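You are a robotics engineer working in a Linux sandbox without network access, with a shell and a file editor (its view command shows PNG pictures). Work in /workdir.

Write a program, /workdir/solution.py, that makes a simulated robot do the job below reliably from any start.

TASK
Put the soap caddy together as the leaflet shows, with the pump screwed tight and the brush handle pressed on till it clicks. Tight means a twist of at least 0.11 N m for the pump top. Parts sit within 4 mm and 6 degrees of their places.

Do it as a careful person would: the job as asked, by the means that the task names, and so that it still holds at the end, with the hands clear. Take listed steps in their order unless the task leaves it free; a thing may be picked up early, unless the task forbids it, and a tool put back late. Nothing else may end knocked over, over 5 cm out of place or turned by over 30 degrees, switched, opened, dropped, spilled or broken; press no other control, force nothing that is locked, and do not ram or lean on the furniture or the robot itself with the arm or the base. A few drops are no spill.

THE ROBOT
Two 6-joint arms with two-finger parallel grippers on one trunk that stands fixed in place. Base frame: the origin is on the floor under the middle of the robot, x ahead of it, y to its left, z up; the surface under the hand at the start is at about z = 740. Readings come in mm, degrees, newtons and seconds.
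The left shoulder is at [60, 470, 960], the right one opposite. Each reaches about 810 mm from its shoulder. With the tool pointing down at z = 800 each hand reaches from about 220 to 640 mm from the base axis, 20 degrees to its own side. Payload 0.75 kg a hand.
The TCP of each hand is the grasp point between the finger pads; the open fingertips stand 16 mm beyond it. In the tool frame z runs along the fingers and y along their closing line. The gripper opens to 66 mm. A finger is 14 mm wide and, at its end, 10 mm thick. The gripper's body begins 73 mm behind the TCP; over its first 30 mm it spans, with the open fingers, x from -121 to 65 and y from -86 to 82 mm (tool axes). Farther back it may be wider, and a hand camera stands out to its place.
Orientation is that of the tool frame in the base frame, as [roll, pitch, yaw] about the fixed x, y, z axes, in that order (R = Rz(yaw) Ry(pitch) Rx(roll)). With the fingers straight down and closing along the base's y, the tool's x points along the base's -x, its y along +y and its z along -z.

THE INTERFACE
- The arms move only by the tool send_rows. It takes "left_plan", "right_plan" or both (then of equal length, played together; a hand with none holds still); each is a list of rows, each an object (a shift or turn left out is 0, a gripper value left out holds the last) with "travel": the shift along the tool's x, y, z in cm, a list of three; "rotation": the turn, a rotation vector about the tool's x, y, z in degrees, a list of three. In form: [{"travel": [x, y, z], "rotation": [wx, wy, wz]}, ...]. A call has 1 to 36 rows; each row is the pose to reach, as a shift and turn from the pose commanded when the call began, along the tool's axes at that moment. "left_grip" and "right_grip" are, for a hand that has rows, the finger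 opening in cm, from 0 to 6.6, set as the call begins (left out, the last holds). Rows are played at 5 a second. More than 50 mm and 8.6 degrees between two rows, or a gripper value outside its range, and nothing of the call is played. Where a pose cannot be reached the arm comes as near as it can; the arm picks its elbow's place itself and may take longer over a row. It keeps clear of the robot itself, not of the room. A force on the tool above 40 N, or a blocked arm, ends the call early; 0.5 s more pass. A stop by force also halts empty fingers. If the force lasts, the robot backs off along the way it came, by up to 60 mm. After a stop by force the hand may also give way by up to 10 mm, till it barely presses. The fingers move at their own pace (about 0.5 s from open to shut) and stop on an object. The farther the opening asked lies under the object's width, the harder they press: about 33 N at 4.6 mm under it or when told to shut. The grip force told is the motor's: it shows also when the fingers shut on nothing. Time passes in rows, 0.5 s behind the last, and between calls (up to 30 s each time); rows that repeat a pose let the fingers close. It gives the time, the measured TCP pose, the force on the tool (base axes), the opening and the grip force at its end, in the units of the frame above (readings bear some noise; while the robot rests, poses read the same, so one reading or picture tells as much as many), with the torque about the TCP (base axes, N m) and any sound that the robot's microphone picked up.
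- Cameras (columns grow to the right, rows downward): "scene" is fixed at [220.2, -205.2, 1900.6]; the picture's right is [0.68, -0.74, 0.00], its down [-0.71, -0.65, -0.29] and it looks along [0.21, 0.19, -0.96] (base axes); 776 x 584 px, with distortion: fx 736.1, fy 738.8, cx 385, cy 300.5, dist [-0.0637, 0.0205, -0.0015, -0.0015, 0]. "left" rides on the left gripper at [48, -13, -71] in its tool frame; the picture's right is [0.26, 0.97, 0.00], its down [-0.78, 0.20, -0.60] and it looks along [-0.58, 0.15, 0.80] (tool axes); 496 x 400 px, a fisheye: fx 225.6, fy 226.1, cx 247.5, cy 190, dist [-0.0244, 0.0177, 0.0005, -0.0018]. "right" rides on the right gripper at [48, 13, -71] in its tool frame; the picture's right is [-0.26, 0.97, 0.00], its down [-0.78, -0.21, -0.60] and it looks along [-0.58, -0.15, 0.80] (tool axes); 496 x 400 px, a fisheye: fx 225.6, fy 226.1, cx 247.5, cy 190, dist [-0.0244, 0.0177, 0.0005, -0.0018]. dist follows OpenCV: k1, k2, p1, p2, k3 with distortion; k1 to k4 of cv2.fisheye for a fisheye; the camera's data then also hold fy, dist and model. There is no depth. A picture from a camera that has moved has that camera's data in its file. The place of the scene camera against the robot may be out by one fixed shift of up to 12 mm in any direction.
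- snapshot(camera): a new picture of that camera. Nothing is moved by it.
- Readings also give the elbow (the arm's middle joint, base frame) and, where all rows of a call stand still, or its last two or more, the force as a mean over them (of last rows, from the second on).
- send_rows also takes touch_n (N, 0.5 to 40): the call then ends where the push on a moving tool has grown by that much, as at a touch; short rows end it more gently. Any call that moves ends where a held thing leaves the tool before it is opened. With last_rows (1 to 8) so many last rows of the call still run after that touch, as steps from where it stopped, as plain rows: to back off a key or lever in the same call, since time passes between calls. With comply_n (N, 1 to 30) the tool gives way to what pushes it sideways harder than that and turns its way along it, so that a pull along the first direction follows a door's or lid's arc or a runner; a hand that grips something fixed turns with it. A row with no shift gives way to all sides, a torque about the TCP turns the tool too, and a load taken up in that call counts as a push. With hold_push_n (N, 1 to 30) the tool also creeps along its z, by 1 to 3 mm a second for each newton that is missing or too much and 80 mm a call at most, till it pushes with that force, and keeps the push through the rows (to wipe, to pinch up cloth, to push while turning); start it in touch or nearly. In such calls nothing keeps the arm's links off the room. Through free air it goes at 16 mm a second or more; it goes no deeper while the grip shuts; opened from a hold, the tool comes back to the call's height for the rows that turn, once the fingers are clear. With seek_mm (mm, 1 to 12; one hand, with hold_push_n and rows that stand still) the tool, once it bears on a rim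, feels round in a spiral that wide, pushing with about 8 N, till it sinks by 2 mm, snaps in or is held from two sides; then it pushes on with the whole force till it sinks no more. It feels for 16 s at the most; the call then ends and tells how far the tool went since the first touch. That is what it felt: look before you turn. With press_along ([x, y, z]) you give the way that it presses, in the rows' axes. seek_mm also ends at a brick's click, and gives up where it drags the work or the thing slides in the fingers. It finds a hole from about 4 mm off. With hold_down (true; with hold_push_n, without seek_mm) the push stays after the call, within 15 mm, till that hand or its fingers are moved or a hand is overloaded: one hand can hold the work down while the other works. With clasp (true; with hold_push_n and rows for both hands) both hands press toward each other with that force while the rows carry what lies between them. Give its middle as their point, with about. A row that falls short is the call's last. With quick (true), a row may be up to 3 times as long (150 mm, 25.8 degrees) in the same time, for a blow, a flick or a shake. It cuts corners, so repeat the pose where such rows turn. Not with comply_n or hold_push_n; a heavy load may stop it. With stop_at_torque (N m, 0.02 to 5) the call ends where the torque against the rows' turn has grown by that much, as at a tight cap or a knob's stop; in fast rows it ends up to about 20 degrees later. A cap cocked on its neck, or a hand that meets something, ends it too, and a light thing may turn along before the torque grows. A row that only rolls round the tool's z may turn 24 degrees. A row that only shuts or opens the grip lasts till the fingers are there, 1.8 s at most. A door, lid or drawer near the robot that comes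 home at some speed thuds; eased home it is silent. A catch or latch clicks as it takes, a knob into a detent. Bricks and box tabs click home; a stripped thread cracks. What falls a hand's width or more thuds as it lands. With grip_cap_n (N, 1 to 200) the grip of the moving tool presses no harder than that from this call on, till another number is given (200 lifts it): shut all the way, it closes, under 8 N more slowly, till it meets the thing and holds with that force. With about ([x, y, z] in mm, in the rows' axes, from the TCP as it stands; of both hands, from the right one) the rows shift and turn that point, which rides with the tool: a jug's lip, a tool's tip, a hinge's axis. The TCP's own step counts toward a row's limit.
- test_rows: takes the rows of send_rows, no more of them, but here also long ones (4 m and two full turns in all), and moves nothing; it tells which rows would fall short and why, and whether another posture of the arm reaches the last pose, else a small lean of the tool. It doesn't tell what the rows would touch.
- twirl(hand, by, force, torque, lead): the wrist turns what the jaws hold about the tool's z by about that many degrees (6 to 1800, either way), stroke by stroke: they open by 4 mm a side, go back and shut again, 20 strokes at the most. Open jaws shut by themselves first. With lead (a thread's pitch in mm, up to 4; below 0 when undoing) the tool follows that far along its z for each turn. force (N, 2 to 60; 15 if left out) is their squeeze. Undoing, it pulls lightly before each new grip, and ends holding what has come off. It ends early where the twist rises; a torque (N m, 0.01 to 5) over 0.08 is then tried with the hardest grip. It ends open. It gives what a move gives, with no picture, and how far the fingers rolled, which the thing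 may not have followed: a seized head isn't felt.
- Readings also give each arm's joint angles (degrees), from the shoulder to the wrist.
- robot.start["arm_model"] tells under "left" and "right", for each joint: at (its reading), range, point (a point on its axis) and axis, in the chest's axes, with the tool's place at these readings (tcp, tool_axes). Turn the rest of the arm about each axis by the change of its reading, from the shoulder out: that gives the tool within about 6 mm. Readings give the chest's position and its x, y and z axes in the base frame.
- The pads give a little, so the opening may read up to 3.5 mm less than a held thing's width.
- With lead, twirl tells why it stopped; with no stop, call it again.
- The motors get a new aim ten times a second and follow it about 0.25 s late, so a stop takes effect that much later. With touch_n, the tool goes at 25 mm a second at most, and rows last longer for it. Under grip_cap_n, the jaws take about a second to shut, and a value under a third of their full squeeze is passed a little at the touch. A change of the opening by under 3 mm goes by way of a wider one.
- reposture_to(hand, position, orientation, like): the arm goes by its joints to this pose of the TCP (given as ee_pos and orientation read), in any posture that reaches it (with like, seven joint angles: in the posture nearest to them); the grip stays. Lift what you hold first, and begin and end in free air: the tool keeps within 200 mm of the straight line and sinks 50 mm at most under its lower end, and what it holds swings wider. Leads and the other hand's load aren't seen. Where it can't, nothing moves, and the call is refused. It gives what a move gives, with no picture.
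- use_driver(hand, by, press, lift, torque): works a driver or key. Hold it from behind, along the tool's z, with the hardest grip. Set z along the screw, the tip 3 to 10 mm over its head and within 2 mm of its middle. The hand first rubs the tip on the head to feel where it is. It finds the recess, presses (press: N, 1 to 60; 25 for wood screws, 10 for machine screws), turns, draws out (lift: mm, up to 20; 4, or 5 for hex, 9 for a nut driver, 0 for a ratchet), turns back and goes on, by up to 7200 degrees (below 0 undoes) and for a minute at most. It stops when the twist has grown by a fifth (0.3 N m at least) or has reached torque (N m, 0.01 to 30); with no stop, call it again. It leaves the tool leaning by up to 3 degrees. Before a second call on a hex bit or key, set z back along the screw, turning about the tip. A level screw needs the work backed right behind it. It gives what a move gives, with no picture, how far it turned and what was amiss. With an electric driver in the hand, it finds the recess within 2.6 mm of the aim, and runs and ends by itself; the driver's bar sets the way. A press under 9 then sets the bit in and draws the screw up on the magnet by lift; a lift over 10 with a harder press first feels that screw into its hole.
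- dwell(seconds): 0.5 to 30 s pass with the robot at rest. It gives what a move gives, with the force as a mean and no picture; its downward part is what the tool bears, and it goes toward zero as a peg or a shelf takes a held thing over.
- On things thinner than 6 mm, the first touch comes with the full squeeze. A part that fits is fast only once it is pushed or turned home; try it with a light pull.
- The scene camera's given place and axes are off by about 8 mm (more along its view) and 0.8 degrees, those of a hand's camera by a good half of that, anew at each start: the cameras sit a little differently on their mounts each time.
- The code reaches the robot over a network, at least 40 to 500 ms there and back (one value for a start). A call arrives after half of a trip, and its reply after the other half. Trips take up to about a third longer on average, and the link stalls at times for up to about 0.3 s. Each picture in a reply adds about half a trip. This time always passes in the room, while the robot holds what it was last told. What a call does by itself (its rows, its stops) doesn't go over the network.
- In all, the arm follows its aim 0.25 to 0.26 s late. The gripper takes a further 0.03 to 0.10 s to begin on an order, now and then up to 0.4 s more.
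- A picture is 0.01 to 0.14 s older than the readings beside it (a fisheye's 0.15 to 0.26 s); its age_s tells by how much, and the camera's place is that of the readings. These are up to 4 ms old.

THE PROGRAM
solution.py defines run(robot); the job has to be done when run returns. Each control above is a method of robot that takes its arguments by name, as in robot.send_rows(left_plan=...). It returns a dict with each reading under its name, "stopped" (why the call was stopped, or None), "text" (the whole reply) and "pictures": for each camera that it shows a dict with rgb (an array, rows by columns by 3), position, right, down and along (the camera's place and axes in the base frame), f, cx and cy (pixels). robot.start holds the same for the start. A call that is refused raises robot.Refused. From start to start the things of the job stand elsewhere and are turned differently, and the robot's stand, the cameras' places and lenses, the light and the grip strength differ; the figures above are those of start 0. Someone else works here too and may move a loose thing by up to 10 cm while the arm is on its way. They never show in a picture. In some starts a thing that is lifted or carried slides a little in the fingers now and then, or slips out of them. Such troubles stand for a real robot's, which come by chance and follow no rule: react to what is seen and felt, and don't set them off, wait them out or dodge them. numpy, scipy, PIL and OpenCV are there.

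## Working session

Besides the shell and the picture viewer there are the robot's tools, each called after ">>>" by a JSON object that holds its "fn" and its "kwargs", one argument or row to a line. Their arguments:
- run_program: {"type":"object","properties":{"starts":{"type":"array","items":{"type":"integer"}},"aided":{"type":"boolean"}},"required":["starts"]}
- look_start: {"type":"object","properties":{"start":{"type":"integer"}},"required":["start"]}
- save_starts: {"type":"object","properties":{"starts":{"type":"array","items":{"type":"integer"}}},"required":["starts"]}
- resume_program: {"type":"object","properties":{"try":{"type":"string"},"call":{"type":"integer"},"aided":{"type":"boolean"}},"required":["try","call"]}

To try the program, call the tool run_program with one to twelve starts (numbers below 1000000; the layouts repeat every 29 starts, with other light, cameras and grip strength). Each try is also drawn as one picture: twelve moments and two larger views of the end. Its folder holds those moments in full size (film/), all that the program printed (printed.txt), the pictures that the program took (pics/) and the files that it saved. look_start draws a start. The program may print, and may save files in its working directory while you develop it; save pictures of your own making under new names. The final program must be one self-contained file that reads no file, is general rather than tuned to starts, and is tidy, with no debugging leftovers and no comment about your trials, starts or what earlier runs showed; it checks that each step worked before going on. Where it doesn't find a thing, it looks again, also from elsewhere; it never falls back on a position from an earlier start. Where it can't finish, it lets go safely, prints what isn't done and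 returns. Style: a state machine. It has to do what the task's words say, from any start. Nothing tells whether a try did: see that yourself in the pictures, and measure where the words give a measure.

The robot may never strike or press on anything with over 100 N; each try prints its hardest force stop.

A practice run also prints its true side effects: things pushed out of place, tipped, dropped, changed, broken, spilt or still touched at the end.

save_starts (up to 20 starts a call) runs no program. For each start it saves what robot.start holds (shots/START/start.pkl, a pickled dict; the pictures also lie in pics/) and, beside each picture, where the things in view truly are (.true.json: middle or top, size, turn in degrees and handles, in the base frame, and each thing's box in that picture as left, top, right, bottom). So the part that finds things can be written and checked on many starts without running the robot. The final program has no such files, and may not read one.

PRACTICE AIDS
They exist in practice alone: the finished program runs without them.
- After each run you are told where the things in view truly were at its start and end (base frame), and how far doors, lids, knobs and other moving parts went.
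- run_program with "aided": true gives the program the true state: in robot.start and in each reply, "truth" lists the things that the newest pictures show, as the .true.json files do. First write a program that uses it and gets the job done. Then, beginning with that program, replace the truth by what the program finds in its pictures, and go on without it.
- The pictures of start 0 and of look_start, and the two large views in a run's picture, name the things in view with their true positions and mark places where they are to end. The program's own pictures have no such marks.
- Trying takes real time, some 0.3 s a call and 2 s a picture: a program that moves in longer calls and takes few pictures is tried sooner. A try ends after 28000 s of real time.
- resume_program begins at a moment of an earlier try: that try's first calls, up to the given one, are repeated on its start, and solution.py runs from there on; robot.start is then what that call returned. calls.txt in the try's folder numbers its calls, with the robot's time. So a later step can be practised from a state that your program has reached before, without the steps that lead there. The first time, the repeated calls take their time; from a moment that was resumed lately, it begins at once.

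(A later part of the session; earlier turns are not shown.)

```bash
cd /workdir && cat src/h_job.py
```

```text
from g_arm import *
# ---------------------------------------------------------------- the job

TABLE_SPOTS = [np.array([x, y]) for x in (330, 510, 690) for y in (-340, -170, 0, 170, 340)]
TABLE_GRID = np.stack(np.meshgrid(*(np.arange(low, high, 5) for low, high in zip(*WORKSPACE))), -1)[:, :, 2]
LEAFLET_SPOTS = [np.array([x, y]) for x in (700, 820) for y in (-160, -40, 80, 200)]
OVERVIEWS = ((400, 190, 960, -35, 0), (420, 90, 930, 25, -20), (400, 170, 920, -90, 15))  # x, y, z, yaw, lean
COLLAR_GRIP, OVER_NOZZLE, PITCH, PUMP_HOME = 76.0, 47.0, 3.0, 41.0
SCREW_PUSH, TIGHT_READING, DRAG_PUSH = 21.0, 0.15, 8.0
STEP, MOST_LAG = 14.0, 7.0
MOST_TROUBLES, MOST_LEGS, MOST_STROKES = 30, 12, 20


class Stuck(Exception):
    """No way is left to go on with the job."""


class Job:
    """The state machine. Each state is a method that gives the next state, or None at the end.

    survey, calibrate: find the parts and the errors of the arms
    choose, examine:   take up the next step of the leaflet once the last one is seen to be done
    approach, grip, lift, carry, watch, insert, press, release, check: move one part
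    drag, put_back:    slide a flat part into reach; set a badly held part down again
    wind, stroke, face: screw the pump tight and turn its nozzle to the front
    centre:            set the finished brush in the middle of its cell
    recover, seek:     get the hands free after trouble and find what was lost
    inspect, finish:   look the caddy over, clear the hands and tell what isn't done
    """

    def __init__(self, robot):
        self.rig = Rig(robot)
        self.world, self.planner = self.rig.world, self.rig.planner
        self.todo, self.unfastened, self.hidden = list(PLACES), {"pump", "handle"}, set()
        self.failed, self.legs = [], dict.fromkeys(SHAPES, 0)
        self.name = self.leg = self.origin = self.first_sight = None
        self.troubles = self.clicks = self.nudges = self.strokes = self.tight_strokes = self.inspections = 0

    def run(self, state):
        while state:
            try:
                state = state()
            except Stuck as reason:
                print(f"Giving up: {reason}")
                state = self.finish
            except Exception as trouble:
                print(f"In {state.__name__}: {trouble}"[:160])
                print("  " + __import__("traceback").format_exc()) if not isinstance(trouble, Trouble) else None  # DEV
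                self.troubles += 1
                state = self.recover if self.troubles < MOST_TROUBLES else None if state == self.finish else self.finish

    # -- helpers

    @property
    def hand(self):
        return self.leg.hand

    def grip_pose(self):
        """Where the tool is to grip the part."""
        return self.world.where(self.name) @ self.leg.grip.tool

    def held_grip(self):
        """The grip as it has turned out."""
        return self.leg.grip._replace(tool=inv(self.world.where(self.name)) @ self.world.where(self.hand))

    def goal(self):
        """Where the part is to end; a round one may stay turned as it is."""
        goal = self.planner.goal(self.leg.place)
        if self.leg.place.turns == ROUND:
            return goal @ pose(R=rot_z(heading(goal[:3, :3].T @ self.world.where(self.name)[:3, 0])))
        return goal

    def over(self, goal, height):
        """The tool's pose that holds the part so high over a goal."""
        return shifted(goal, height * UP) @ self.held_grip().tool

    def height(self):
        """How high the part is over its goal."""
        return between(self.goal(), self.world.where(self.name))[2]

    def has_slid(self):
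        return norm(between(self.leg.grip.tool, self.held_grip().tool)) > 7

    def clicked(self):
        """Whether the part is the handle, and has been heard to snap onto the head."""
        if self.name == "handle" and self.leg.place.holder and self.rig.clicks > self.clicks:
            self.unfastened.discard("handle")
        return self.name == "handle" and "handle" not in self.unfastened

    def join_brush(self):
        """Enters the brush as one piece that stands upright where its handle is."""
        handle, floor = self.world.where("handle"), self.planner.goal(PLACES["head"])[2, 3]
        head = pose([*handle[:2, 3], floor], rot_z(heading(handle[:3, 0])))
        self.world.put("head", head, "frame", [1.5, 1.5, 0.3, 0.3, 0.3, 1])
        self.world.put("handle", head @ PLACES["handle"].seat, "head", [0.2, 0.2, 0.3, 0.3, 0.3, 1])

    def look_at_load(self, hand):
        """Looks how a part hangs in the fingers. A pump that rises from the thread brings the bottle along."""
        world, views = self.world, self.rig.views(hand)
        if world.held(hand) == "pump" and norm(self.planner.miss("pump")[:2]) < 40:
            poses = [world.where("pump") @ pose(turns * PITCH * UP) @ inv(PLACES["pump"].seat) for turns in (0, 2.5)]
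            if world.adopt(views, "bottle", poses, hand, [2, 1.5, 3, 2, 2, 2], FAIR_FIT):
                world.put("pump", world.where("pump"), "bottle", [1, 1, 1, 1, 1, 5])
        self.rig.observe(views, world.held(hand))

    def sense(self, *names):
        """Looks at the part, and at what takes it if that is named."""
        return self.rig.look((self.hand, other(self.hand))[:2 if self.leg.place.holder else 1], *filter(None, names), self.name)

    def jolt(self):
        """Allows for what takes the part having shifted in its own guides."""
        holder = self.leg.place.holder
        if holder in PLACES and holder in self.world.base:
            self.world.loosen(holder, np.array([1, 1, 0.1, 0.3, 0.3, 0.3]) * PLACES[holder].play / 4)

    def lower(self, top, bottom):
        """Lowers the part step by step, and stops if it lags behind."""
        for height in np.linspace(top, bottom, 1 + int(np.ceil((top - bottom) / STEP)))[1:]:
            self.rig.line(self.hand, self.over(self.goal(), height), 4, touching=True)
            print("  lowered", round(height, 1), self.planner.miss(self.name))  # DEV
            if self.height() > max(height + MOST_LAG, 4):
                raise Trouble(f"the {self.name} catches")

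    def wanted(self):
        """The lost parts, but for those that may still come to light as others are cleared away before their turn."""
        return [name for name in self.world.lost if name not in self.hidden or name in self.todo[:1]]

    def take_stock(self):
        """Lists the steps that aren't done, as far as is known."""
        seated = [name for name in PLACES if self.world.root(name) not in HANDS and name in self.world.known() and self.planner.seated(name)]
        for name in seated:
            if self.world.holder[name] != PLACES[name].holder:
                self.planner.settle(name)
        self.todo = [name for name in PLACES if name not in seated or name in self.unfastened]

    def review(self, scene):
        """Follows the things on the table that the scene camera doesn't see in their places any more."""
        world = self.world
        for name in world.known():
            if world.holder[name] is None and name != "leaflet" and world.shows(scene, name):
                share = world.fit(scene, name)[0]
                print("   review", name, round(share, 2)) if share < 0.7 else None  # DEV
                if share < GOOD_FIT and world.find(scene, name, [apply(world.where(name), SHAPES[name].middle)[:2]], 130, 0.8):
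                    print(f"The {name} has moved.")

    def overviews(self):
        """Takes pictures of the table with each hand's camera from a few sides, one at a time."""
        for hand, side in zip(HANDS, (1, -1)):
            for x, y, z, yaw, lean in OVERVIEWS:
                self.rig.park(other(hand))
                self.rig.travel(hand, inverse(hand, pose((x, side * y, z), rot_z(side * yaw) @ rot_y(lean) @ DOWN)))
                yield from self.rig.views(hand)
        self.rig.park(*HANDS)

    def look_closely(self, name, M, scene, shun, least):
        """Searches for a part around a pose with the hands' cameras. Gives whether that share of its edges was found."""
        views = self.rig.look_around(name, M, shun)
        self.rig.observe(views)
        return self.world.search_around([scene] + views, name, M, least)

    def fallen_home(self, name):
        """The place of a part that was lost over it, in a list that is empty otherwise."""
        if name not in PLACES or name not in self.world.base or PLACES[name].holder not in self.world.known():
            return []
        goal = self.planner.goal(PLACES[name])
        return [goal] if norm(between(goal, self.world.where(name))[:2]) < 60 else []

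    def plan(self):
        """The next leg for the part, or for one that lies on it."""
        world, planner, name = self.world, self.planner, self.name
        toll = 3 + 2 * self.legs[name]
        if world.holder[name] in HANDS:
            moves = Moves(planner, name, self.failed)
            return (moves.best(toll) if name == self.todo[0] else moves.detour()) or moves.aside()
        above = [(SHAPES[name], shifted(world.where(name), 10 * UP))]
        for n in self.todo[1:]:
            if n in world.known() and world.holder[n] is None and world.where(n)[2, 3] > world.where(name)[2, 3] + 4 \
                    and clearance(above, [(SHAPES[n], world.where(n))], 3) < 3:
                self.name = n
                return Moves(planner, n, self.failed).detour()
        leg = Moves(planner, name, self.failed).best(toll)
        if name == PARTITIONS[0] and all(world.holder[n] == "stand" for n in PARTITIONS):
            world.swap(*PARTITIONS)
            swapped = Moves(planner, name, self.failed).best(toll)
            if swapped and (not leg or swapped.cost < leg.cost):
                return swapped
            world.swap(*PARTITIONS)
        return leg

    # -- states: finding the parts

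    def survey(self):
        rig, world = self.rig, self.world
        for hand in HANDS:
            rig.play(hand, eased([world.joints(hand), self.planner.home[hand]], hand, 30), **{f"{hand}_grip": WIDE / 10})
        scene, = rig.views("scene")
        world.find(scene, "leaflet", LEAFLET_SPOTS, 75, 0.8)
        for name in RESTS:
            if name not in ("leaflet", *PARTITIONS) and not world.find(scene, name, TABLE_SPOTS, 95, 0.72):
                world.lost.append(name)
        self.first_sight = scene, world.parts()
        corners = np.vstack([self.planner.area * 0.2 + 0.8 * self.planner.area.mean(0)]
                            + [apply(M, shape.corners)[:, :2] for shape, M in world.parts(["leaflet"])])
        self.planner.area = np.array([corners.min(0), corners.max(0)])
        return self.calibrate

    def calibrate(self):
        """Shows each hand's camera the table, which tells how its arm's readings are off."""
        mounted = dict.fromkeys(HANDS, False)
        for view in self.overviews():
            mounted[view.camera] = mounted[view.camera] or self.world.find_fingers(view)
            self.rig.observe([view])
        return self.choose

    def seek(self):
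        """Searches for a lost part with the scene camera, then with the hands' cameras, and looks closely at the likeliest spots."""
        rig, world = self.rig, self.world
        self.name = name = self.wanted()[0]
        rig.park(*HANDS)
        scene, = views = rig.views("scene")
        self.review(scene)
        last, shun = [], []

        def confirmed(guesses, least=SURE_FIT):
            return any(self.look_closely(name, M, scene, shun, least) for M in distinct(name, guesses, 12))

        if name in world.base:
            scene.discount(*self.first_sight)
            last = [world.where(name)]
        first = world.sighted(scene, name, TABLE_SPOTS) + self.fallen_home(name)
        if confirmed(first + (world.hunt(views, name, *WORKSPACE, 5)[:2] + last if last else [])):
            return self.choose
        for view in self.overviews():
            rig.observe([view])
            views.append(view)
            if confirmed(world.sighted(view, name, TABLE_SPOTS)):
                return self.choose
        leads = [resting(name, RESTS[name][0][0], spot[:2], 0) for spot in itertools.islice(world.leads(views, name, TABLE_GRID), 8)]
        if confirmed(last + leads + first + world.hunt(views, name, *WORKSPACE, 5)[:2], GOOD_FIT):
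            return self.choose
        if last or name not in self.todo[1:]:
            raise Stuck(f"the {name} isn't to be found")
        self.hidden.add(name)
        return self.choose

    # -- states: moving a part

    def choose(self):
        world, planner = self.world, self.planner
        if not self.wanted():
            self.take_stock()
        if self.wanted():
            return self.seek
        if not self.todo:
            return self.inspect
        held = world.held("left") or world.held("right")
        self.name, self.leg = held or self.todo[0], None
        if self.name == "pump" and not held and planner.seated("pump"):
            return self.wind
        if self.name == "frame" and world.riders("frame"):
            raise Stuck("the frame has shifted with parts in it")
        if not held:
            self.review(*self.rig.views("scene"))
        for planner.cramped in (False, True):
            self.leg = self.plan()
            if self.leg:
                break
        self.legs[self.name] += 1 if self.leg else 3
        if self.legs[self.name] > MOST_LEGS:
            raise Stuck(f"no way is left to move the {self.name}")
        return self.examine if not self.leg else self.carry if held else self.approach

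    def examine(self):
        """Looks closely at a part that seems out of reach."""
        self.world.loosen(self.name, [3, 3, 1, 2, 2, 3])
        self.rig.observe(self.rig.look_around(self.name, self.world.where(self.name), []), self.name)
        return self.choose

    def approach(self):
        """Brings the hand before the part, looking at it from above, from the standoff and from close by."""
        rig, world, name, hand, grip = self.rig, self.world, self.name, self.hand, self.leg.grip
        planned = world.where(name)
        world.loosen(name, [1.5, 1.5, 0.3, 0.3, 0.3, 1])
        rig.park(other(hand))
        for distance, height in ((STANDOFF, 60), (STANDOFF, 0), (sunk(name, grip) + 8, 0)):
            M = backed(self.grip_pose(), distance)
            q = inverse(hand, M)
            if height:
                q = None if q is None or world.holder[name] in HANDS else self.planner.raised(hand, q, height)
                if q is None or clearance(arm_things(hand, q, WIDE)[:3], self.planner.obstacles(), 10) < 10:
                    continue
                rig.travel(hand, q, WIDE)
            elif distance == STANDOFF:
                rig.travel(hand, q, grip.opening)
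            else:
                rig.line(hand, M)
            rig.look([hand], name)
            if unlike(name, planned, world.where(name)) > 15:
                print(f"The {name} has moved.")
< truncated lines 300-349 >
...   return self.put_back
        return self.choose if self.has_slid() else self.carry

    def put_back(self):
        self.rig.line(self.hand, self.over(self.origin, 0), 6, touching=True)
        self.leg = self.leg._replace(place=Place(None, self.origin))
        return self.release

    def carry(self):
        rig, place, hand = self.rig, self.leg.place, self.hand
        q = inverse(hand, self.over(self.planner.goal(place), 0 if self.leg.then else place.entry + HOVER))
        rig.travel(hand, q if q is None or self.leg.then else self.planner.raised(hand, q, 25))
        self.world.loosen(self.name, [2, 0.3, 3, 1.5, 2, 0.5])
        if self.leg.then:
            rig.look([hand], self.name)
            self.leg = self.leg.then
            return self.approach
        return self.watch if place.holder else self.insert

    def watch(self):
        """The free hand takes a place from which it sees the part go in."""
        world, place, hand, watcher = self.world, self.leg.place, self.hand, other(self.hand)
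        goal = self.planner.goal(place)
        poses = [self.over(goal, h) for h in (*place.gates, 0, place.entry + HOVER)] + [backed(self.over(goal, 0), STANDOFF)]
        postures = [q for q in (inverse(hand, M) for M in poses) if q is not None] + [world.joints(hand)]
        keep_off = [thing for q in postures for thing in arm_things(hand, q, self.leg.grip.opening)[:3]]
        keep_off.append((SHAPES[self.name], world.where(self.name)))
        subjects = [(SHAPES[self.name], shifted(goal, (place.gates[-1] + 4) * UP)), (SHAPES[place.holder], world.where(place.holder))]
        shun = []
        for _ in range(3):
            q = self.planner.viewpoint(watcher, subjects, goal[:3, 3] + place.entry * UP, keep_off, shun)
            if q is None or self.planner.route(watcher, q, WIDE):
                break
            shun.append(q)
        self.rig.travel(watcher, self.planner.home[watcher] if q is None or len(shun) == 3 else q, WIDE)
        return self.insert

    def insert(self):
        """Lines the part up over each of its guides in turn and lowers it through them."""
        rig, name, hand, place = self.rig, self.name, self.hand, self.leg.place
        self.sense(place.holder)
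        if self.has_slid():
            return self.choose
        rig.travel(hand, inverse(hand, self.over(self.planner.goal(place), place.entry + HOVER - 4)))
        for gate, below in zip(place.gates, (*(g + 5 for g in place.gates[1:]), 0)):
            foot = apply(inv(self.held_grip().tool), (place.entry - gate) * UP)
            rig.arrive(hand, self.over(self.goal(), gate + 5), foot, -UP, 1.5, 1)
            if name not in self.sense():
                raise Trouble(f"the {name} isn't to be seen")
            if self.has_slid():
                raise Trouble(f"the {name} has slid in the fingers")
            print("  hover", self.planner.miss(name), np.sqrt(np.diag(self.world.doubt(name, (0, 0, 0), place.holder))))  # DEV
            rig.arrive(hand, self.over(self.goal(), gate + 3), foot, -UP, 0.6, 4)
            print("  settled", self.planner.miss(name))  # DEV
            self.lower(gate, max(gate - STEP, -4))
            if gate - STEP > below:
                self.lower(gate - STEP, below)
        if not place.gates:
            rig.line(hand, self.over(self.goal(), 0), 6, touching=True)
        return self.press

    def press(self):
        """Presses the part home; the handle has to click."""
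        rig, world, name, hand, place = self.rig, self.world, self.name, self.hand, self.leg.place
        for push in (place.push, place.push + 7):
            if not self.clicked():
                rig.press(hand, shifted(world.where(hand), -UP), push, inv(self.held_grip().tool)[:3, 3])
            if place.holder is None or self.clicked():
                return self.release
            world.loosen(name, [0.5, 0.3, 0.5, 0.5, 1, 0.5])
            self.jolt()
            rig.look((hand, other(hand)))
            print("  pressed", self.planner.miss(name), rig.reading[hand + "_wrist_force"], rig.clicks)  # DEV
            if name != "handle" and self.planner.seated(name):
                return self.release
        raise Trouble(f"the {name} doesn't go home")

    def release(self):
        world, name = self.world, self.name
        self.rig.relax(self.hand)
        world.put(name, world.where(name), self.leg.place.holder, [1, 1, 0.7, 1, 1, 1])
        if self.clicked():
            self.join_brush()
        elif name == "grid" and self.planner.seated(name):
            self.planner.settle(name)
        self.rig.withdraw(self.hand, self.leg.grip.opening)
        return self.check

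    def check(self):
        """Looks how the part has come to rest. The brush is gripped again if it stands off the middle of its cell."""
        self.jolt()
        self.sense()
        print("  placed", self.name, self.planner.miss(self.name))  # DEV
        if self.clicked():
            self.join_brush()
            print("  brush", self.planner.off_centre("head"))  # DEV
            return self.grip if 1.5 + 0.4 * self.nudges < norm(self.planner.off_centre("head")) < 8 else self.choose
        if self.planner.seated(self.name):
            self.planner.settle(self.name)
        if self.name == "pump":
            self.tight_strokes = 0
        return self.choose

    def centre(self):
        """Lifts the brush a little and sets it down in the middle of its cell."""
        rig, world, hand = self.rig, self.world, self.hand
        self.nudges += 1
        world.put("head", world.where("handle") @ inv(PLACES["handle"].seat), "frame", [1] * 6)
        end = shifted(world.where(hand), self.planner.off_centre("head"))
        rig.arrive(hand, shifted(end, 2.5 * UP), FINGERTIP, -UP, 0.5)
        rig.line(hand, end, 3, touching=True)
        return self.release

    # -- states: screwing the pump on

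    def over_collar(self, hand, height, roll):
        """The posture with the tool so high over where it grips the pump's collar, and the wrist at that roll.

        The tool leans if that spares the arm: freely high up, and down there only if it has to.
        """
        tips = apply(self.world.where("pump"), (COLLAR_GRIP + height) * UP - FINGERTIP)
        axis = unit(np.cross(tips - SHOULDER[hand], UP))
        postures = {lean: inverse(hand, pose(tips, from_vector(lean * axis) @ DOWN) @ pose(-FINGERTIP)) for lean in np.arange(5 + height / 6)}
        q = postures[min(postures, key=lambda lean: (strain(postures[lean]) + lean * (0.2 if height else 2), -lean))]
        return None if q is None else np.r_[q[:5], roll]

    def first_roll(self):
        """The roll that has the nozzle between the fingers, with the wrist wound back."""
        tool = forward(self.hand, self.over_collar(self.hand, 0, 0))
        return np.clip(heading(tool[:3, :3].T @ self.world.where("pump")[:3, 1]) % 180 - 180, -155, -25)

    def askew(self):
        """The turn, in the way that tightens, and the shift that would set the bottle and its pump right."""
        turn = (heading(self.world.where("pump")[:3, 0]) - heading(self.world.where("dish")[:3, 0]) + 20) % 360 - 20
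        return turn, self.planner.off_centre("bottle")

    def along_pump(self, heights, roll, pace, **options):
        """Takes the tool through those heights over the collar."""
        way = [self.over_collar(self.hand, height, roll) for height in heights]
        if any(q is None for q in way):
            raise Trouble(f"the {self.hand} arm doesn't reach the pump")
        self.rig.play(self.hand, eased([self.world.joints(self.hand)] + way, self.hand, pace), **options)
        M = forward(self.hand, way[-1])
        if abs(self.world.where(self.hand)[2, 3] - M[2, 3]) > 9:
            raise Trouble(f"the {self.hand} hand catches on the pump")
        return M

    def take_collar(self):
        rig, hand = self.rig, self.hand
        M = self.along_pump((OVER_NOZZLE, OVER_NOZZLE / 2, 0), self.first_roll(), 34, **{f"{hand}_grip": self.leg.grip.opening / 10})
        rig.arrive(hand, M, np.zeros(3), -UP, 2.0)
        if abs(rig.fingers(hand, 0) - self.leg.grip.width) > 4:
            raise Trouble("the fingers missed the pump's collar")

    def leave_collar(self, turned, sunk):
        rig, world, hand = self.rig, self.world, self.hand
        pump = inv(world.where("bottle")) @ world.where("pump")
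        on_thread = pose((pump[2, 3] - sunk) * UP, rot_z(heading(pump[:3, 0]) - turned))
        world.put("pump", world.where("bottle") @ on_thread, "bottle", [0.3, 0.3, 1.5, 0.5, 0.5, 6])
        world.loosen("bottle", [1.3, 1.3, 0.1, 0.1, 0.1, 0.1])
        rig.relax(hand)
        rig.fingers(hand, self.leg.grip.opening)
        self.along_pump((OVER_NOZZLE / 2, OVER_NOZZLE), world.joints(hand)[5], 12)
        rig.look([hand], "pump")

    def wind(self):
        """Brings the nearer hand over the pump."""
        hand = min(HANDS, key=lambda hand: norm(SHOULDER[hand] - self.world.where("pump")[:3, 3]))
        if self.over_collar(hand, 0, 0) is None:
            raise Stuck("no hand gets over the pump")
        self.leg = Leg(0, hand, Grip(I4, 29.0, 48.0, 0), PLACES["pump"])
        self.rig.park(other(hand))
        self.rig.travel(hand, self.over_collar(hand, OVER_NOZZLE, self.first_roll()), WIDE)
        self.rig.look([hand], "pump")
        return self.stroke if self.tight_strokes < 2 else self.face

    def stroke(self):
        """Half a turn of the pump. The hand bears down, so that the bottle stands still till the thread is tight."""
        rig, world, hand = self.rig, self.world, self.hand
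        self.strokes += 1
        if self.strokes > MOST_STROKES:
            raise Stuck("the pump doesn't get tight")
        self.take_collar()
        start, twists = world.joints(hand), []
        down = (rig.posture(hand, shifted(world.where(hand), -PITCH / 2 * UP)) - start) * [1, 1, 1, 1, 1, 0]
        for rows in np.array_split(np.linspace(0, 1, 24), 3):
            rig.play(hand, start + rows[:, None] * (down + [0, 0, 0, 0, 0, 180]), True, SCREW_PUSH * np.minimum(0.4 + 10 * rows, 1), np.zeros(3))
            twists.append(rig.reading[f"{hand}_moment"][2])
        stiff = np.mean(twists[1:]) > TIGHT_READING
        self.leave_collar(180, 0 if stiff else PITCH / 2)
        height = between(world.where("bottle"), world.where("pump"))[2]
        print("  twists", twists, rig.reading[hand + "_wrist_force"], between(world.where("bottle"), world.where("pump")))  # DEV
        if height < PUMP_HOME:
            self.tight_strokes += 1 if stiff else 0.4
        return self.stroke if self.tight_strokes < 2 else self.face

    def face(self):
        """Turns the bottle by its pump till the nozzle points to the front, and sets it in the middle of its cell."""
        rig, world, hand = self.rig, self.world, self.hand
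        for tries in range(6):
            turn, off = self.askew()
            print("  face", turn, off)  # DEV
            if abs(turn) < 3 and norm(off) < 1.4 + 0.4 * tries:
                break
            self.take_collar()
            turn = min(turn, 160 - world.joints(hand)[5])
            end = rig.posture(hand, shifted(world.where(hand), off))
            rig.play(hand, eased([world.joints(hand), end + [0, 0, 0, 0, 0, turn]], hand, 34), True)
            world.put("bottle", shifted(world.where("bottle"), off), "frame", [1, 1, 0.3, 0.3, 0.3, 1])
            self.leave_collar(turn, 0)
        self.unfastened.discard("pump")
        return self.choose

    # -- states: trouble and the end

    def let_go(self, hand):
        """Sets down what a hand holds: on a free spot if there is a way to one, else where it is."""
        rig, world, name = self.rig, self.world, self.world.held(hand)
        leg = Moves(self.planner, name, []).aside()
        try:
            if leg:
                rig.travel(hand, inverse(hand, shifted(leg.place.seat, RISE * UP) @ leg.grip.tool))
            drop = next((d for d in range(250) if clearance([(SHAPES[name], shifted(world.where(name), -d * UP))], self.planner.obstacles(), 1) < 1), 0)
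            rig.line(hand, shifted(world.where(hand), -(drop + 1) * UP), 6, touching=True)
        finally:
            world.lose(name)
            rig.withdraw(hand, world.opening[hand] + 13)

    def recover(self):
        """Gets the hands clear of whatever they met; a part that has left the fingers is lost."""
        rig, world = self.rig, self.world
        rig.take(rig.robot.dwell(seconds=1))
        if self.leg:
            self.failed.append(self.leg)
            self.jolt()
        for hand in HANDS:
            name = world.held(hand)
            if name and not rig.gripping(hand):
                world.lose(name)
                rig.withdraw(hand, self.leg.grip.opening if self.leg else WIDE, 40)
            elif name in world.lost:
                self.let_go(hand)
            elif name and self.leg and self.clicked():
                return self.release
            elif name == "pump" and self.leg and self.leg.place.holder and self.planner.seated(name):
                return self.release
            elif name:
                self.rise_clear(hand, name)
            elif self.leg and hand == self.hand and not rig.parked(hand):
                rig.withdraw(hand, max(self.leg.grip.opening, world.opening[hand]), 40)
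        return self.choose

    def rise_clear(self, hand, name):
        """Lifts a held part out of what it touches, and looks at it."""
        rig, world = self.rig, self.world
        if clearance([(SHAPES[name], world.where(name))], self.planner.obstacles(), 8) < 8:
            rig.line(hand, forward(hand, self.planner.raised(hand, world.joints(hand), self.planner.rise(name))), 6, touching=True)
        world.loosen(name, [2, 0.5, 2, 1.5, 3, 1.5])
        self.look_at_load(hand)

    def inspect(self):
        """Looks the caddy over; what isn't in its place is done again."""
        rig, world = self.rig, self.world
        self.inspections += 1
        shown = [name for name in PLACES if name not in ("grid", "head")]
        for name in shown:
            world.loosen(name, [0.7, 0.7, 0.3, 0.5, 0.5, 0.5])
        rig.observe(rig.look_around("bottle", world.where("bottle"), []), *shown)
        turn, off = self.askew()
        if abs(turn) > 5 or norm(off) > 3.5:
            self.unfastened.add("pump")
        self.take_stock()
        print("  inspect", turn, off, {n: self.planner.miss(n) for n in PLACES})  # DEV
        return self.choose if self.todo and self.inspections < 3 else self.finish

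    def finish(self):
        for hand in HANDS:
            try:
                if self.world.held(hand):
                    self.let_go(hand)
                self.rig.park(hand)
            except Trouble as trouble:
                print(f"In finish: {trouble}")
        print(f"Not done: {', '.join(self.todo)}." if self.todo else "The soap caddy is together.")


def run(robot):
    job = Job(robot)
    job.run(job.survey)
```

```bash
cd /workdir && sed -n 296,352p src/h_job.py; cat src/g_arm.py
```

```text
                rig.line(hand, M)
            rig.look([hand], name)
            if unlike(name, planned, world.where(name)) > 15:
                print(f"The {name} has moved.")
                return self.choose
        return self.grip

    def grip(self):
        """Closes the fingers on the part; a hand that held it out lets go."""
        rig, world, name, hand, grip = self.rig, self.world, self.name, self.hand, self.leg.grip
        M, holder = self.grip_pose(), world.holder[name]
        rig.arrive(hand, backed(M, sunk(name, grip) + 4), FINGERTIP, M[:3, 2], 1.0)
        over_table = apply(M, finger_shape(grip.opening).corners)[:, 2].min() - TABLE
        rig.line(hand, shifted(M, -(over_table + 1.5) * UP) if over_table < 3 else M, 6, touching=True)
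        if grip.width == 0:
            return self.drag
        width = rig.fingers(hand, 0)
        print("  width", width, "of", grip.width, between(M, world.where(hand)))  # DEV
        if not max(EMPTY, grip.width - 5) < width < grip.width + 3:
            raise Trouble(f"the fingers missed the {name}")
        off = apply(inv(M), apply(world.where(hand), FINGERTIP))[1] * M[:3, 1]
        self.origin, self.clicks = shifted(world.where(name), off), rig.clicks
        world.put(name, self.origin, hand, [1.5, 0.7, 1.5, 1.5, 2, 1.5])
        rig.friction[hand].drift(0.15)
        if holder in HANDS:
            rig.withdraw(holder, world.opening[holder] + 13)
            self.origin = None
        elif holder == "stand":
            world.loosen(holder, [2, 2, 0.3, 0.3, 0.3, 2])
        return self.centre if self.clicked() else self.lift

    def drag(self):
        """Slides the part over the table under the fingertips."""
        rig, world, name, hand = self.rig, self.world, self.name, self.hand
        start, end = world.where(hand), self.over(self.leg.place.seat, 0)
        rig.press(hand, shifted(start, -UP), DRAG_PUSH, FINGERTIP)
        rig.line(hand, end, 6, touching=True, pushes=DRAG_PUSH)
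        world.put(name, self.leg.place.seat, None, [15, 15, 0.2, 0.2, 0.2, 8])
        rig.withdraw(hand, self.leg.grip.opening)
        return self.check

    def lift(self):
        """Lifts the part clear and looks how it hangs in the fingers."""
        rig, world, name, hand = self.rig, self.world, self.name, self.hand
        if self.origin is not None:
            rig.line(hand, shifted(world.where(hand), self.planner.rise(name) * UP), 8)
        self.look_at_load(hand)
        if world.held(hand) != name:
            return self.choose
        grip = self.held_grip()
        print("  slid", between(inv(self.leg.grip.tool), inv(grip.tool)), "sunk", sunk(name, grip), sunk(name, self.leg.grip))  # DEV
        if self.origin is not None and sunk(name, grip) < min(8, sunk(name, self.leg.grip) - 4):
            print(f"The {name} has slid to the fingertips.")
            return self.put_back
        return self.choose if self.has_slid() else self.carry

    def put_back(self):
from f_plan import *
# ---------------------------------------------------------------- moving and looking

STIFFNESS = np.array([3.5, 3.8, 3.8, 3.2, 3.8, 0.19])  # of the joints, N m a degree
RUN_UP = np.array([0.5, 0.6, 0.7, 0.7, 0.7, 0.7])
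EMPTY, FIRM = 1.5, 5.0  # fingers that hold something are wider apart and press harder than this


class Trouble(Exception):
    """Something didn't go as planned."""


def tool_read(reading, hand):
    R = Rotation.from_euler("xyz", reading[f"{hand}_orientation"], degrees=True).as_matrix()
    return pose(reading[f"{hand}_ee_pos"] + SHOULDER[hand] - SHOULDER_READ[hand], R)


def joints_read(reading, hand):
    """An arm's joint angles; the tool's pose tells them more finely than their own reading."""
    q = np.array(reading[f"{hand}_joint angles"])[[0, 1, 3, 4, 5, 6]] * JOINT_SIGN[hand]
    fine = inverse(hand, tool_read(reading, hand), q)
    return fine if fine is not None and np.abs(fine - q).max() < 0.3 else q


def dead_band(hand, q):
    """The middle and the half width of the range in which each joint rests off its command."""
    elbow, wrist, M = arm_links(hand, q)
    out, fore = rot_z(q[0])[:, 0], rot_z(q[0]) @ rot_y(q[1] + q[2]) @ rot_z(q[3])
    upper, lower, tool = (elbow - SHOULDER[hand]) @ out / 300, (wrist - elbow) @ out / 300, M[:3, 2] @ out
    load, weight = 0.6 * upper + 0.4 * lower + 0.1 * tool, np.cross(UP, M[:3, 2])
    middle = np.array([0, 1.55 * load, 0.38 * (lower + 0.25 * tool), 0.6 * weight @ fore[:, 2], 0.23 * weight @ fore[:, 1], 0])
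    return middle, np.array([0.17, 0.1 + 0.9 * abs(load), 0.37, 0.2, 0.2, 0.16])


class Friction:
    """Learns by how much an arm's dead bands are shifted and widened, from where its joints come to rest."""

    def __init__(self, hand):
        self.hand = hand
        self.x, self.P = np.r_[np.zeros(6), np.ones(6)], np.diag([0.3] * 6 + [0.2] * 6) ** 2

    def band(self, q):
        middle, half = dead_band(self.hand, q)
        return middle + self.x[:6], half * self.x[6:]

    def drift(self, sigma):
        self.P[:6, :6] += np.diag(sigma * np.array([0.6, 1, 1, 1, 1, 1])) ** 2

    def learn(self, q, command, way):
        """Takes in a posture that the joints slid into, each in its way (0 for one that didn't)."""
        middle, half = self.band(q)
        slid = way != 0
        H = np.c_[np.eye(6), -np.diag(way * dead_band(self.hand, q)[1])][slid]
        scatter = np.linalg.pinv(jacobian(self.hand, q, forward(self.hand, q)[:3, 3]), 0.01) * ([0.35] * 3 + [0.12] * 3)
        spread = H @ self.P @ H.T + (scatter @ scatter.T + 0.06**2 * np.eye(6))[np.ix_(slid, slid)]
        miss = (q - command - middle + way * half)[slid]
        if slid.any() and np.minimum(np.abs(miss), np.abs(miss + self.x[:6][slid])).max() < 1.5:
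            gain = self.P @ H.T @ np.linalg.inv(spread)
            self.x, self.P = self.x + gain @ miss, self.P - gain @ H @ self.P


def eased(points, hand, pace):
    """Rows along a path of joint angles: at most pace mm a row, starting and ending gently."""
    points = np.vstack([np.linspace(a, b, 2 + int(np.abs(b - a).max() / 3)) for a, b in zip(points, points[1:])])
    poses = [forward(hand, q) for q in points]
    steps = [between(a, b) for a, b in zip(poses, poses[1:])]
    length = np.r_[0, np.cumsum([max(norm(d[:3]), 4.2 * norm(d[3:]), 3.5 * np.abs(b - a).max(), 1e-6)
                                 for d, a, b in zip(steps, points, points[1:])])]
    marks = [0.0]
    while marks[-1] < length[-1] - 0.01:
        left = length[-1] - marks[-1]
        marks.append(marks[-1] + min(pace, 6 + marks[-1], 1.0 + 0.5 * left, left))
    return np.column_stack([np.interp(marks[1:] or marks, length, c) for c in points.T])


class Rig:
    """Moves the arms to true poses, leading each joint by its friction, and feeds what is read and seen to the estimate."""

    def __init__(self, robot):
        self.robot, self.world = robot, World(robot.start["pictures"]["scene"])
        self.planner = Planner(self.world)
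        self.friction = {hand: Friction(hand) for hand in HANDS}
        self.clicks = 0
        self.take(robot.start)
        self.command = {hand: self.world.q[hand] - dead_band(hand, self.world.q[hand])[0] for hand in HANDS}

    def take(self, reading):
        self.reading = reading
        self.clicks += any(sound in str(reading.get("heard")) for sound in ("snap", "click"))
        for hand in HANDS:
            self.world.read(hand, joints_read(reading, hand), reading[f"{hand}_gripper_width"])

    def send(self, hand, commands, **options):
        """Plays rows of commanded joint angles."""
        rows = []
        for a, b in zip([self.command[hand], *commands], commands):
            d = between(forward(hand, a), forward(hand, b))
            rows += list(np.linspace(a, b, 2 + int(max(norm(d[:3]) / 48, norm(d[3:]) / 8.3)))[1:])
        for first in range(0, len(rows), 36):
            back = inv(forward(hand, self.command[hand]))
            steps = [back @ forward(hand, q) for q in rows[first:first + 36]]
            plan = [{"travel": (D[:3, 3] / 10).tolist(), "rotation": to_vector(D[:3, :3]).tolist()} for D in steps]
            try:
                self.take(self.robot.send_rows(**{f"{hand}_plan": plan}, **options))
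            except self.robot.Refused as refusal:
                raise Trouble(f"the {hand} arm's move was refused: {refusal}") from refusal
            stopped, short = self.reading["stopped"], "out of reach" in self.reading["text"]
            self.command[hand] = rows[first:first + 36][-1]
            if stopped or short or np.abs(self.world.q[hand] - self.command[hand]).max() > 8:
                self.command[hand] = self.world.q[hand] - (0 if stopped else self.friction[hand].band(self.world.q[hand])[0])
                self.friction[hand].drift(0.5)
                raise Trouble(f"the {hand} arm " + (f"stopped: {stopped}" if stopped else "fell short"))
            if self.world.held(hand) and not self.gripping(hand):
                raise Trouble(f"the {self.world.held(hand)} has left the fingers")

    def play(self, hand, postures, touching=False, pushes=0.0, at_point=FINGERTIP, **options):
        """Goes through postures (true joint angles), one a row. A joint that has hardly to move is left to stick.

        pushes are the newtons with which a point of the tool is to bear down in each row.
        """
        friction, start = self.friction[hand], self.world.q[hand]
        at, way, run, commands = start.copy(), np.zeros(6), np.zeros(6), []
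        for true, push in zip(postures, np.broadcast_to(pushes, len(postures))):
            q = true - self.world.joint_error(hand)
            step = q - at
            onward = step * way > 0
            going = onward | (np.abs(step) > 0.12)
            run[going] = (onward * run + np.abs(step))[going]
            way[going], at[going] = np.sign(step)[going], q[going]
            middle, half = friction.band(q)
            torque = -push * np.degrees(jacobian(hand, true, apply(forward(hand, true), at_point))[2]) / 1000
            commands.append(at - middle + way * half + torque / STIFFNESS)
        self.send(hand, commands, **options)
        friction.drift(np.clip(0.01 * np.abs(at - start).max(), 0.02, 0.25))
        self.note = self.world.q[hand] - at, way * (run > 0.4)  # DEV
        if not touching:
            friction.learn(self.world.q[hand], commands[-1], way * (run > 0.4))

    def posture(self, hand, M):
        q = inverse(hand, M, self.world.joints(hand))
        if q is None or (q < JOINT_MIN - [5, 5, 10, 5, 5, 5]).any() or (q > JOINT_MAX + 5).any():
            raise Trouble(f"the {hand} arm doesn't reach")
        return q

    def line(self, hand, M, pace=12, **options):
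        """Moves the tool straight to a pose."""
        start = self.world.where(hand)
        d = between(start, M)
        way = [self.posture(hand, start @ nudge(f * d)) for f in np.linspace(0, 1, 2 + int(norm(d[:3]) / 12))]
        self.play(hand, eased(way, hand, pace), **options)

    def press(self, hand, M, force, point):
        """Takes the tool to a pose where it is in touch, and lets a point of it (in its frame) bear down with a force."""
        postures = eased([self.world.joints(hand), self.posture(hand, M)], hand, 4)
        pushes = np.r_[np.zeros(len(postures)), np.linspace(0, force, 2 + int(force / 4))[1:], force, force]
        self.play(hand, postures[np.minimum(np.arange(len(pushes)), len(postures) - 1)], True, pushes, point)

    def arrive(self, hand, M, point, along, within, tries=3):
        """Brings the tool to a pose from which it will go along a direction, till a point (in its frame) is within so many mm.

        A joint at rest jumps when it breaks free, so all of them take a short run-up, as much along that direction as may be.
        """
        q = self.posture(hand, M)
        J = jacobian(hand, q, apply(M, point))
        sideways = I3 - np.outer(along, along)
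        ahead = np.linalg.pinv(J, 0.01) @ np.r_[6 * along, 0, 0, 0]
        runs = [np.where(np.abs(ahead) > 0.2, np.sign(ahead), signs) * np.maximum(np.abs(ahead), RUN_UP)
                for signs in itertools.product(SIDES, repeat=6)]
        run = min(runs, key=lambda r: norm(sideways @ J[:3] @ r) - 0.5 * along @ J[:3] @ r)
        for done in range(tries + 3):
            now = self.world.where(hand)
            miss = apply(now, point) - apply(M, point)
            there = norm(sideways @ miss) < within and abs(miss @ along) < 1 + within and norm(between(now, M)[3:]) < 0.3 + 0.2 * within
            if there or done >= tries and norm(miss) < 4.5:
                return
            if done < tries + 2:
                start = eased([self.world.joints(hand), q - run], hand, 10)
                self.play(hand, np.r_[start[:max(1, len(start) - 3)], [q - f * run for f in (1, 1, 0.6, 0.3, 0.13, 0.04, 0)]])
                print("    arrive", apply(self.world.where(hand), point) - apply(M, point), self.note[0] * 10)  # DEV
        if norm(miss) > 6:
            self.friction[hand] = Friction(hand)
            raise Trouble(f"the {hand} arm is held up")

    def travel(self, hand, q, opening=None):
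        """Takes an arm to a posture by a clear way; the other arm makes room if it has to and can."""
        if q is None:
            raise Trouble(f"the {hand} arm doesn't reach")
        way = self.planner.route(hand, q, opening)
        if way is None and not self.world.held(other(hand)) and not self.parked(other(hand)):
            for arm in (other(hand), hand, other(hand)):
                home = None if self.parked(other(hand)) else self.planner.route(arm, self.planner.home[arm])
                if home:
                    self.play(arm, eased([self.world.joints(arm), *home], arm, 30))
            way = self.planner.route(hand, q, opening)
        if way is None and self.world.held(hand):
            way = self.planner.route(hand, q, opening, over_table=False)
        if way is None:
            raise Trouble(f"the {hand} arm has no clear way")
        self.play(hand, eased([self.world.joints(hand), *way], hand, 30), **({} if opening is None else {f"{hand}_grip": opening / 10}))

    def gripping(self, hand):
        return self.world.opening[hand] > EMPTY and self.reading[f"{hand}_grip_force"] > FIRM

    def parked(self, hand):
        return np.abs(self.world.joints(hand) - self.planner.home[hand]).max() < 5

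    def park(self, *hands):
        for hand in hands:
            if not self.parked(hand) and not self.world.held(hand):
                self.travel(hand, self.planner.home[hand])

    def withdraw(self, hand, opening, distance=STANDOFF):
        """Opens the fingers and draws them straight back, as far as the arm goes."""
        self.relax(hand)
        self.fingers(hand, opening)
        ends = (backed(self.world.where(hand), f * distance) for f in (1, 0.75, 0.5, 0.25, 0))
        self.line(hand, next((M for M in ends if strain(inverse(hand, M)) < np.inf), self.world.where(hand)), 8)

    def relax(self, hand):
        """Lets an arm stop pushing."""
        self.play(hand, np.array([self.world.joints(hand)]), touching=True)

    def fingers(self, hand, opening, **options):
        self.send(hand, [self.command[hand]], **{f"{hand}_grip": float(min(opening, WIDE)) / 10}, **options)
        return self.world.opening[hand]

    def views(self, *cameras):
        pictures = [self.robot.snapshot(camera=camera)["pictures"][camera] for camera in cameras]
        return [self.world.view(camera, cam) for camera, cam in zip(cameras, pictures)]

    def observe(self, views, *names):
        """Refines the estimate with pictures and gives the parts that were seen.

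        A named part that should show but doesn't fit is searched for; if that fails, it is lost.
        """
        world = self.world
        seen, named = world.look_all(views, names)
        for name, shares in named.items():
            if shares and (min(shares) < SURE_FIT if world.holder[name] in (*HANDS, "bottle") else name not in seen):
                if not world.regain(views, name):
                    world.lost.append(name)
                    raise Trouble(f"the {name} isn't where it should be")
                seen.add(name)
        if "pump" in names and world.holder["pump"] == "bottle":
            world.aim_nozzle(views)
        return seen

    def look(self, cameras, *names):
        return self.observe(self.views(*cameras), *names)

    def look_around(self, name, M, shun):
        """Pictures of a part at a pose by the free hands, from postures unlike those in shun, to which they are added."""
        middle, cameras, keep_off = apply(M, SHAPES[name].middle), [], [(SHAPES[name], M)]
        for hand in sorted(HANDS, key=lambda hand: norm(SHOULDER[hand] - middle)):
            q = None if self.world.held(hand) else self.planner.viewpoint(hand, keep_off[-1:], middle, keep_off, shun)
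            if q is not None and (not cameras or self.planner.route(hand, q, WIDE)):
                self.travel(hand, q, WIDE)
                cameras.append(hand)
                shun.append(q)
            if hand in cameras or self.world.held(hand):
                keep_off = self.planner.moving(hand, self.world.joints(hand)) + keep_off
        return self.views(*cameras)
```

```bash
cd /workdir && grep -v -E '^   look' runs/041_start179/trace.txt | cut -c1-200 | grep -n -i -E 'handle|hover|settled|lowered|pressed' | tail -70; cat devlib.py; cat chk.py
```

```text
180:  settled [-0.3 -0.3  9.  -0.1 -0.1 -0. ]
181:  lowered -4.0 [-1.  -0.3  0.6 -0.1  0.4  0. ]
183:  pressed [-0.9 -0.1  0.1 -0.3  0.5  0. ] [-1.6, -1.9, 9.9] 0
231:  hover [ 0.3  0.3 63.2  0.1 -0.2  0. ] [0.3 0.4 0.3 0.5 0.4 1.6]
236:  settled [ 0.  -1.3 64.   0.3  0.3 -0. ]
237:  lowered 46.0 [ 0.  -1.5 45.8  0.1  0.1  0. ]
238:  lowered 34.5 [-0.8 -1.  34.6 -0.1 -0.2 -0. ]
239:  lowered 23.0 [-1.4 -0.5 24.1 -0.  -0.1 -0. ]
240:  lowered 11.5 [-0.6 -1.1 11.1 -0.1 -0.2  0. ]
241:  lowered 0.0 [-0.1  0.4  0.7 -0.1 -0.2  0. ]
243:  pressed [-0.3  1.2  0.1 -0.3 -0.7  0. ] [-2.7, -3.6, 1.4] 0
248:412 approach handle t=947 real=1938 right cost 0.6 z [ 0.  0. -1.] at [ 0.   0.  46.5] w 39.6 to head False
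249:419 grip handle t=972 real=1963
253:423 lift handle t=980 real=1969
255:425 carry handle t=982 real=1973
256:426 watch handle t=987 real=1978
257:427 insert handle t=994 real=1991
259:  hover [ 0.8  0.8 15.3 -0.1 -0.4  0. ] [0.3 0.3 0.4 0.5 0.5 3.4]
264:  settled [ 0.6  0.1 13.4 -0.  -0.  -0. ]
265:  lowered -4.0 [ 2.9  2.7  0.9  0.3 -0.6  0. ]
266:438 press handle t=1020 real=2032
267:  pressed [ 0.4  6.1 -4.5  0.6 -0.1 -0. ] [-1.1, -2.1, 22.2] 0
268:  pressed [-0.3  6.4 -5.1  1.  -0.  -0. ] [0.0, -0.6, 36.6] 0
269:In press: the handle doesn't go home
270:444 recover handle t=1029 real=2072
271:   adopt handle [0.71] [0. 0. 0. 0. 0. 0.]
272:   adopt handle [0.72, 0.78, 0.79, 0.39, 0.83] [ 26.2  18.5  12.1  28.4 -38.5  -3.9]
273:447 choose handle t=1037 real=2097
274:447 carry handle t=1037 real=2108
275:448 insert handle t=1052 real=2124
276:451 press handle t=1056 real=2132
277:452 release handle t=1058 real=2133
278:456 check handle t=1063 real=2139
279:   adopt handle [0.39] [0. 0. 0. 0. 0. 0.]
280:   adopt handle [0.41] [0. 0. 0. 0. 0. 0.]
281:In check: the handle isn't where it should be
282:457 recover handle t=1063 real=2142
283:461 choose handle t=1069 real=2146
284:461 seek handle t=1069 real=2146
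285:   adopt handle [0.35, 0.58, 0.73, 0.61, 0.76, 0.0] [-29.6 -21.3  42.3 -76.3  95.5 -14. ]
286:466 choose handle t=1092 real=2199
287:467 approach handle t=1092 real=2205 right cost 3.2 z [ 0.7  0.7 -0. ] at [-6.7 -6.7 43. ] w 39.6 to head False
288:   adopt handle [0.69] [0. 0. 0. 0. 0. 0.]
289:   adopt handle [0.72] [ 5.1  3.7  2.6 -0.4 -3.6  0. ]
290:473 grip handle t=1111 real=2226
293:476 lift handle t=1118 real=2231
294:   adopt handle [0.63] [0. 0. 0. 0. 0. 0.]
295:   adopt handle [0.56, 0.89, 0.81, 0.74, 0.63] [ 13.8  13.1   8.3  26.3 -26.9   0.2]
297:478 choose handle t=1120 real=2241
298:478 carry handle t=1120 real=2242
299:479 watch handle t=1131 real=2256
300:480 insert handle t=1141 real=2274
302:  hover [ 0.8 -1.2 15.4  0.2  0.2 -0. ] [0.4 0.3 0.3 0.5 0.5 4.9]
307:  settled [ 0.  -0.1 13.4 -0.1 -0.  -0. ]
308:  lowered -4.0 [ 0.8 -0.1 -0.5 -0.4 -0.3 -0. ]
309:491 press handle t=1165 real=2318
310:491 release handle t=1165 real=2318
311:495 check handle t=1171 real=2326
312:  placed handle [ 0.  -0.  -0.1 -0.  -0.1 -0. ]
314:497 grip handle t=1171 real=2334
317:500 centre handle t=1182 real=2344
321:504 release handle t=1190 real=2355
322:508 check handle t=1195 real=2362
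323:  placed handle [ 0.1 -0.  -0.1 -0.1 -0.2 -0. ]
325:510 choose handle t=1195 real=2369
337:  hover [-0.3  0.6 32.1  0.2 -0.2  0.2] [0.4 0.2 0.3 0.1 0.2 0.1]
342:  settled [ 0.1  0.7 29.5  0.3  0.  -0.2]
343:  lowered 12.0 [ 0.4  0.4 13.6  0.2 -0.3 -0.1]
344:  lowered 0.0 [ 0.2 -0.3  0.4  0.  -0.1 -0.2]
346:  pressed [ 0.5 -0.1  0.2  0.1  0.  -0.1] [-0.6, 2.8, 15.8] 1

# ======== development harness
import pickle as _pickle, time as _time, os as _os, io as _io, json as _json, traceback as _tb
np.set_printoptions(precision=1,suppress=True,linewidth=200)
_NAME={'bamboo grid':'grid','brush handle':'handle','brush head':'head','caddy frame':'frame','cloth rail':'rail','drip dish':'dish','parts stand':'stand','pump top':'pump','soap bottle':'bottle','bamboo partition':'partition'}
class _P(_pickle.Pickler):
    def persistent_id(s,o):
        if isinstance(o,type) and globals().get(o.__name__) is o and o.__name__!='Rotation': return o.__name__
        if isinstance(o,Recorder): return '_robot'
        if isinstance(o,View): return 'view:'+_keep(o)
class _U(_pickle.Unpickler):
    def persistent_load(s,n):
        if n.startswith('view:'): v=View.__new__(View); v.__dict__=_undump(open(n[5:],'rb').read()); return v
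        return globals().get(n)
def _keep(v):
    if not hasattr(v,'file'): v.file=_os.path.abspath('first_view.pkl'); open(v.file,'wb').write(_dump(v.__dict__))
    return v.file
def _dump(o): f=_io.BytesIO(); _P(f).dump(o); return f.getvalue()
def _undump(b): return _U(_io.BytesIO(b)).load()
def _light(r):
    r=dict(r); r['pictures']={c:{k:v for k,v in p.items() if k!='rgb'} for c,p in r.get('pictures',{}).items()}; return r
class Recorder:
    def __init__(s,robot):
        s._r=robot; s.start=robot.start; s.Refused=robot.Refused; s.log=[]; s.n=0; s.truth={}; s.spent={}
    def __getattr__(s,name):
        f=getattr(s._r,name)
        def g(**k):
            s.n+=1
            t=_time.time()
            try: r=f(**k); s.spent[name]=s.spent.get(name,0)+_time.time()-t
            except s.Refused as e:
                s.log.append(dict(n=s.n,name=name,k=k,r=None,err=str(e))); raise
            s.log.append(dict(n=s.n,name=name,k=k,r=_light(r)))
            if name=='snapshot': s.rgb=r['pictures'][k['camera']]['rgb']
            return r
        return g
def _hook(job):
    look=World.look; W=job.world
    def l(self,view,first=()):
        before=_dump(self); t=_time.time(); seen=look(self,view,first); e=next(e for e in _robot.log[::-1] if e['name']=='snapshot' and e['k']['camera']==view.camera)
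        e.update(before=before,after=_dump(self),first=first,notes=self.notes)
        _say(f'   look {e["n"]} {view.camera} {_time.time()-t:.1f}s '+' '.join(n.replace('partition ','p') for n in self.notes)); return seen
    World.look=l
def _say(*a):
    with open('trace.txt','a') as f: __builtins_print(*a,file=f)
import builtins as _b
__builtins_print=_b.print
def print(*a):
    _say(*a)
    if not str(a[0]).startswith(' '): __builtins_print(*a)
def run(robot):
    global _robot
    _robot=Recorder(robot); cfg=_json.load(open('/workdir/dev.json')); t0=_time.time(); _os.makedirs('ck',exist_ok=True)
    if cfg.get('resume'):
        job,state,_robot.n=_undump(open(cfg['resume'],'rb').read()); state=cfg.get('state') or state; job.rig.take(robot.start); job.planner.home={h:job.planner.parking(h) for h in HANDS}; job.world.lost=cfg.get('lost',job.world.lost)
    else: job,state=Job(_robot),cfg.get('state','survey')
    job.todo=cfg.get('todo',job.todo)
    if cfg.get('skip'): job.todo=[n for n in job.todo if n not in cfg['skip']]
    _hook(job)
    def wrap(name):
        f=getattr(Job,name)
        def g(self):
            self.rig.reading=_light(self.rig.reading); self.planner.note=self.world.last=None
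            open(f'ck/{_robot.n:03d}_{name}.pkl','wb').write(_dump((self,name,_robot.n)))
            _say(f'{_robot.n} {name} {self.name} t={self.rig.reading["time_s"]:.0f} real={_time.time()-t0:.0f}'+(f' {self.leg.hand} cost {self.leg.cost:.1f} z {self.leg.grip.tool[:3,2]} at {self.leg.grip.tool[:3,3]} w {self.leg.grip.width} to {self.leg.place.holder} {bool(self.leg.then)}' if name=='approach' else ''))
            if [name,self.todo[0] if self.todo else None]==cfg.get('until'): return None
            return f(self)
        g.__name__=name; setattr(Job,name,g)
    for n in STATES: wrap(n)
    try: job.run(globals()[state](job) if state.startswith('exp') else getattr(job,state))
    except Exception: __builtins_print(_tb.format_exc()[-300:]); _say(_tb.format_exc())
    finally: job.rig.reading=_light(job.rig.reading); job.planner.note=job.world.last=None; open(f'ck/{_robot.n:03d}_zend.pkl','wb').write(_dump((job,'choose',_robot.n))); _pickle.dump(dict(start=_light(robot.start),log=_robot.log),open('log.pkl','wb')); __builtins_print('calls',_robot.n,'real',round(_time.time()-t0),{k:round(v) for k,v in _robot.spent.items()},_time.strftime('%X'),'MB',__import__('resource').getrusage(0).ru_maxrss//1024,'cpu',round(_time.process_time()))
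STATES=[n for n,f in vars(Job).items() if callable(f) and f.__code__.co_argcount==1 and f.__code__.co_firstlineno>=Job.survey.__code__.co_firstlineno and n not in('first_roll','take_collar','askew')]
# chk.py runprefix : end offsets against the dish, from the last truth in the log
from dv import *
import glob
for d in sorted(glob.glob('/workdir/runs/'+sys.argv[1]+'*')):
    R=d.split('/')[-1]; L=load(R)['log']; T={}
    for e in L:
        parts=[t for t in (e['r'] or {}).get('truth',[]) if t['name'] in NAME and 'centre' in t]
        for t in parts:
            if NAME[t['name']]!='partition': T[NAME[t['name']]]=t
    if 'dish' not in T: continue
    D=pose(np.array(T['dish']['centre']),rot_z(T['dish']['yaw'])); s=''
    for n,xy in dict(grid=(0,CELL_Y),frame=(0,CELL_Y),bottle=(-CELL_X,CELL_Y),head=(CELL_X,CELL_Y),handle=(CELL_X,CELL_Y),rail=(0,SOCKET_Y)).items():
        o=apply(inv(D),np.array(T[n]['centre'],float))[:2]-xy; s+=f' {n} {o.round(1)} {norm(o):.1f}'
    print(R,s,'pump',T['pump']['centre'][2],wrapped(T['pump']['yaw']-T['dish']['yaw']))
```

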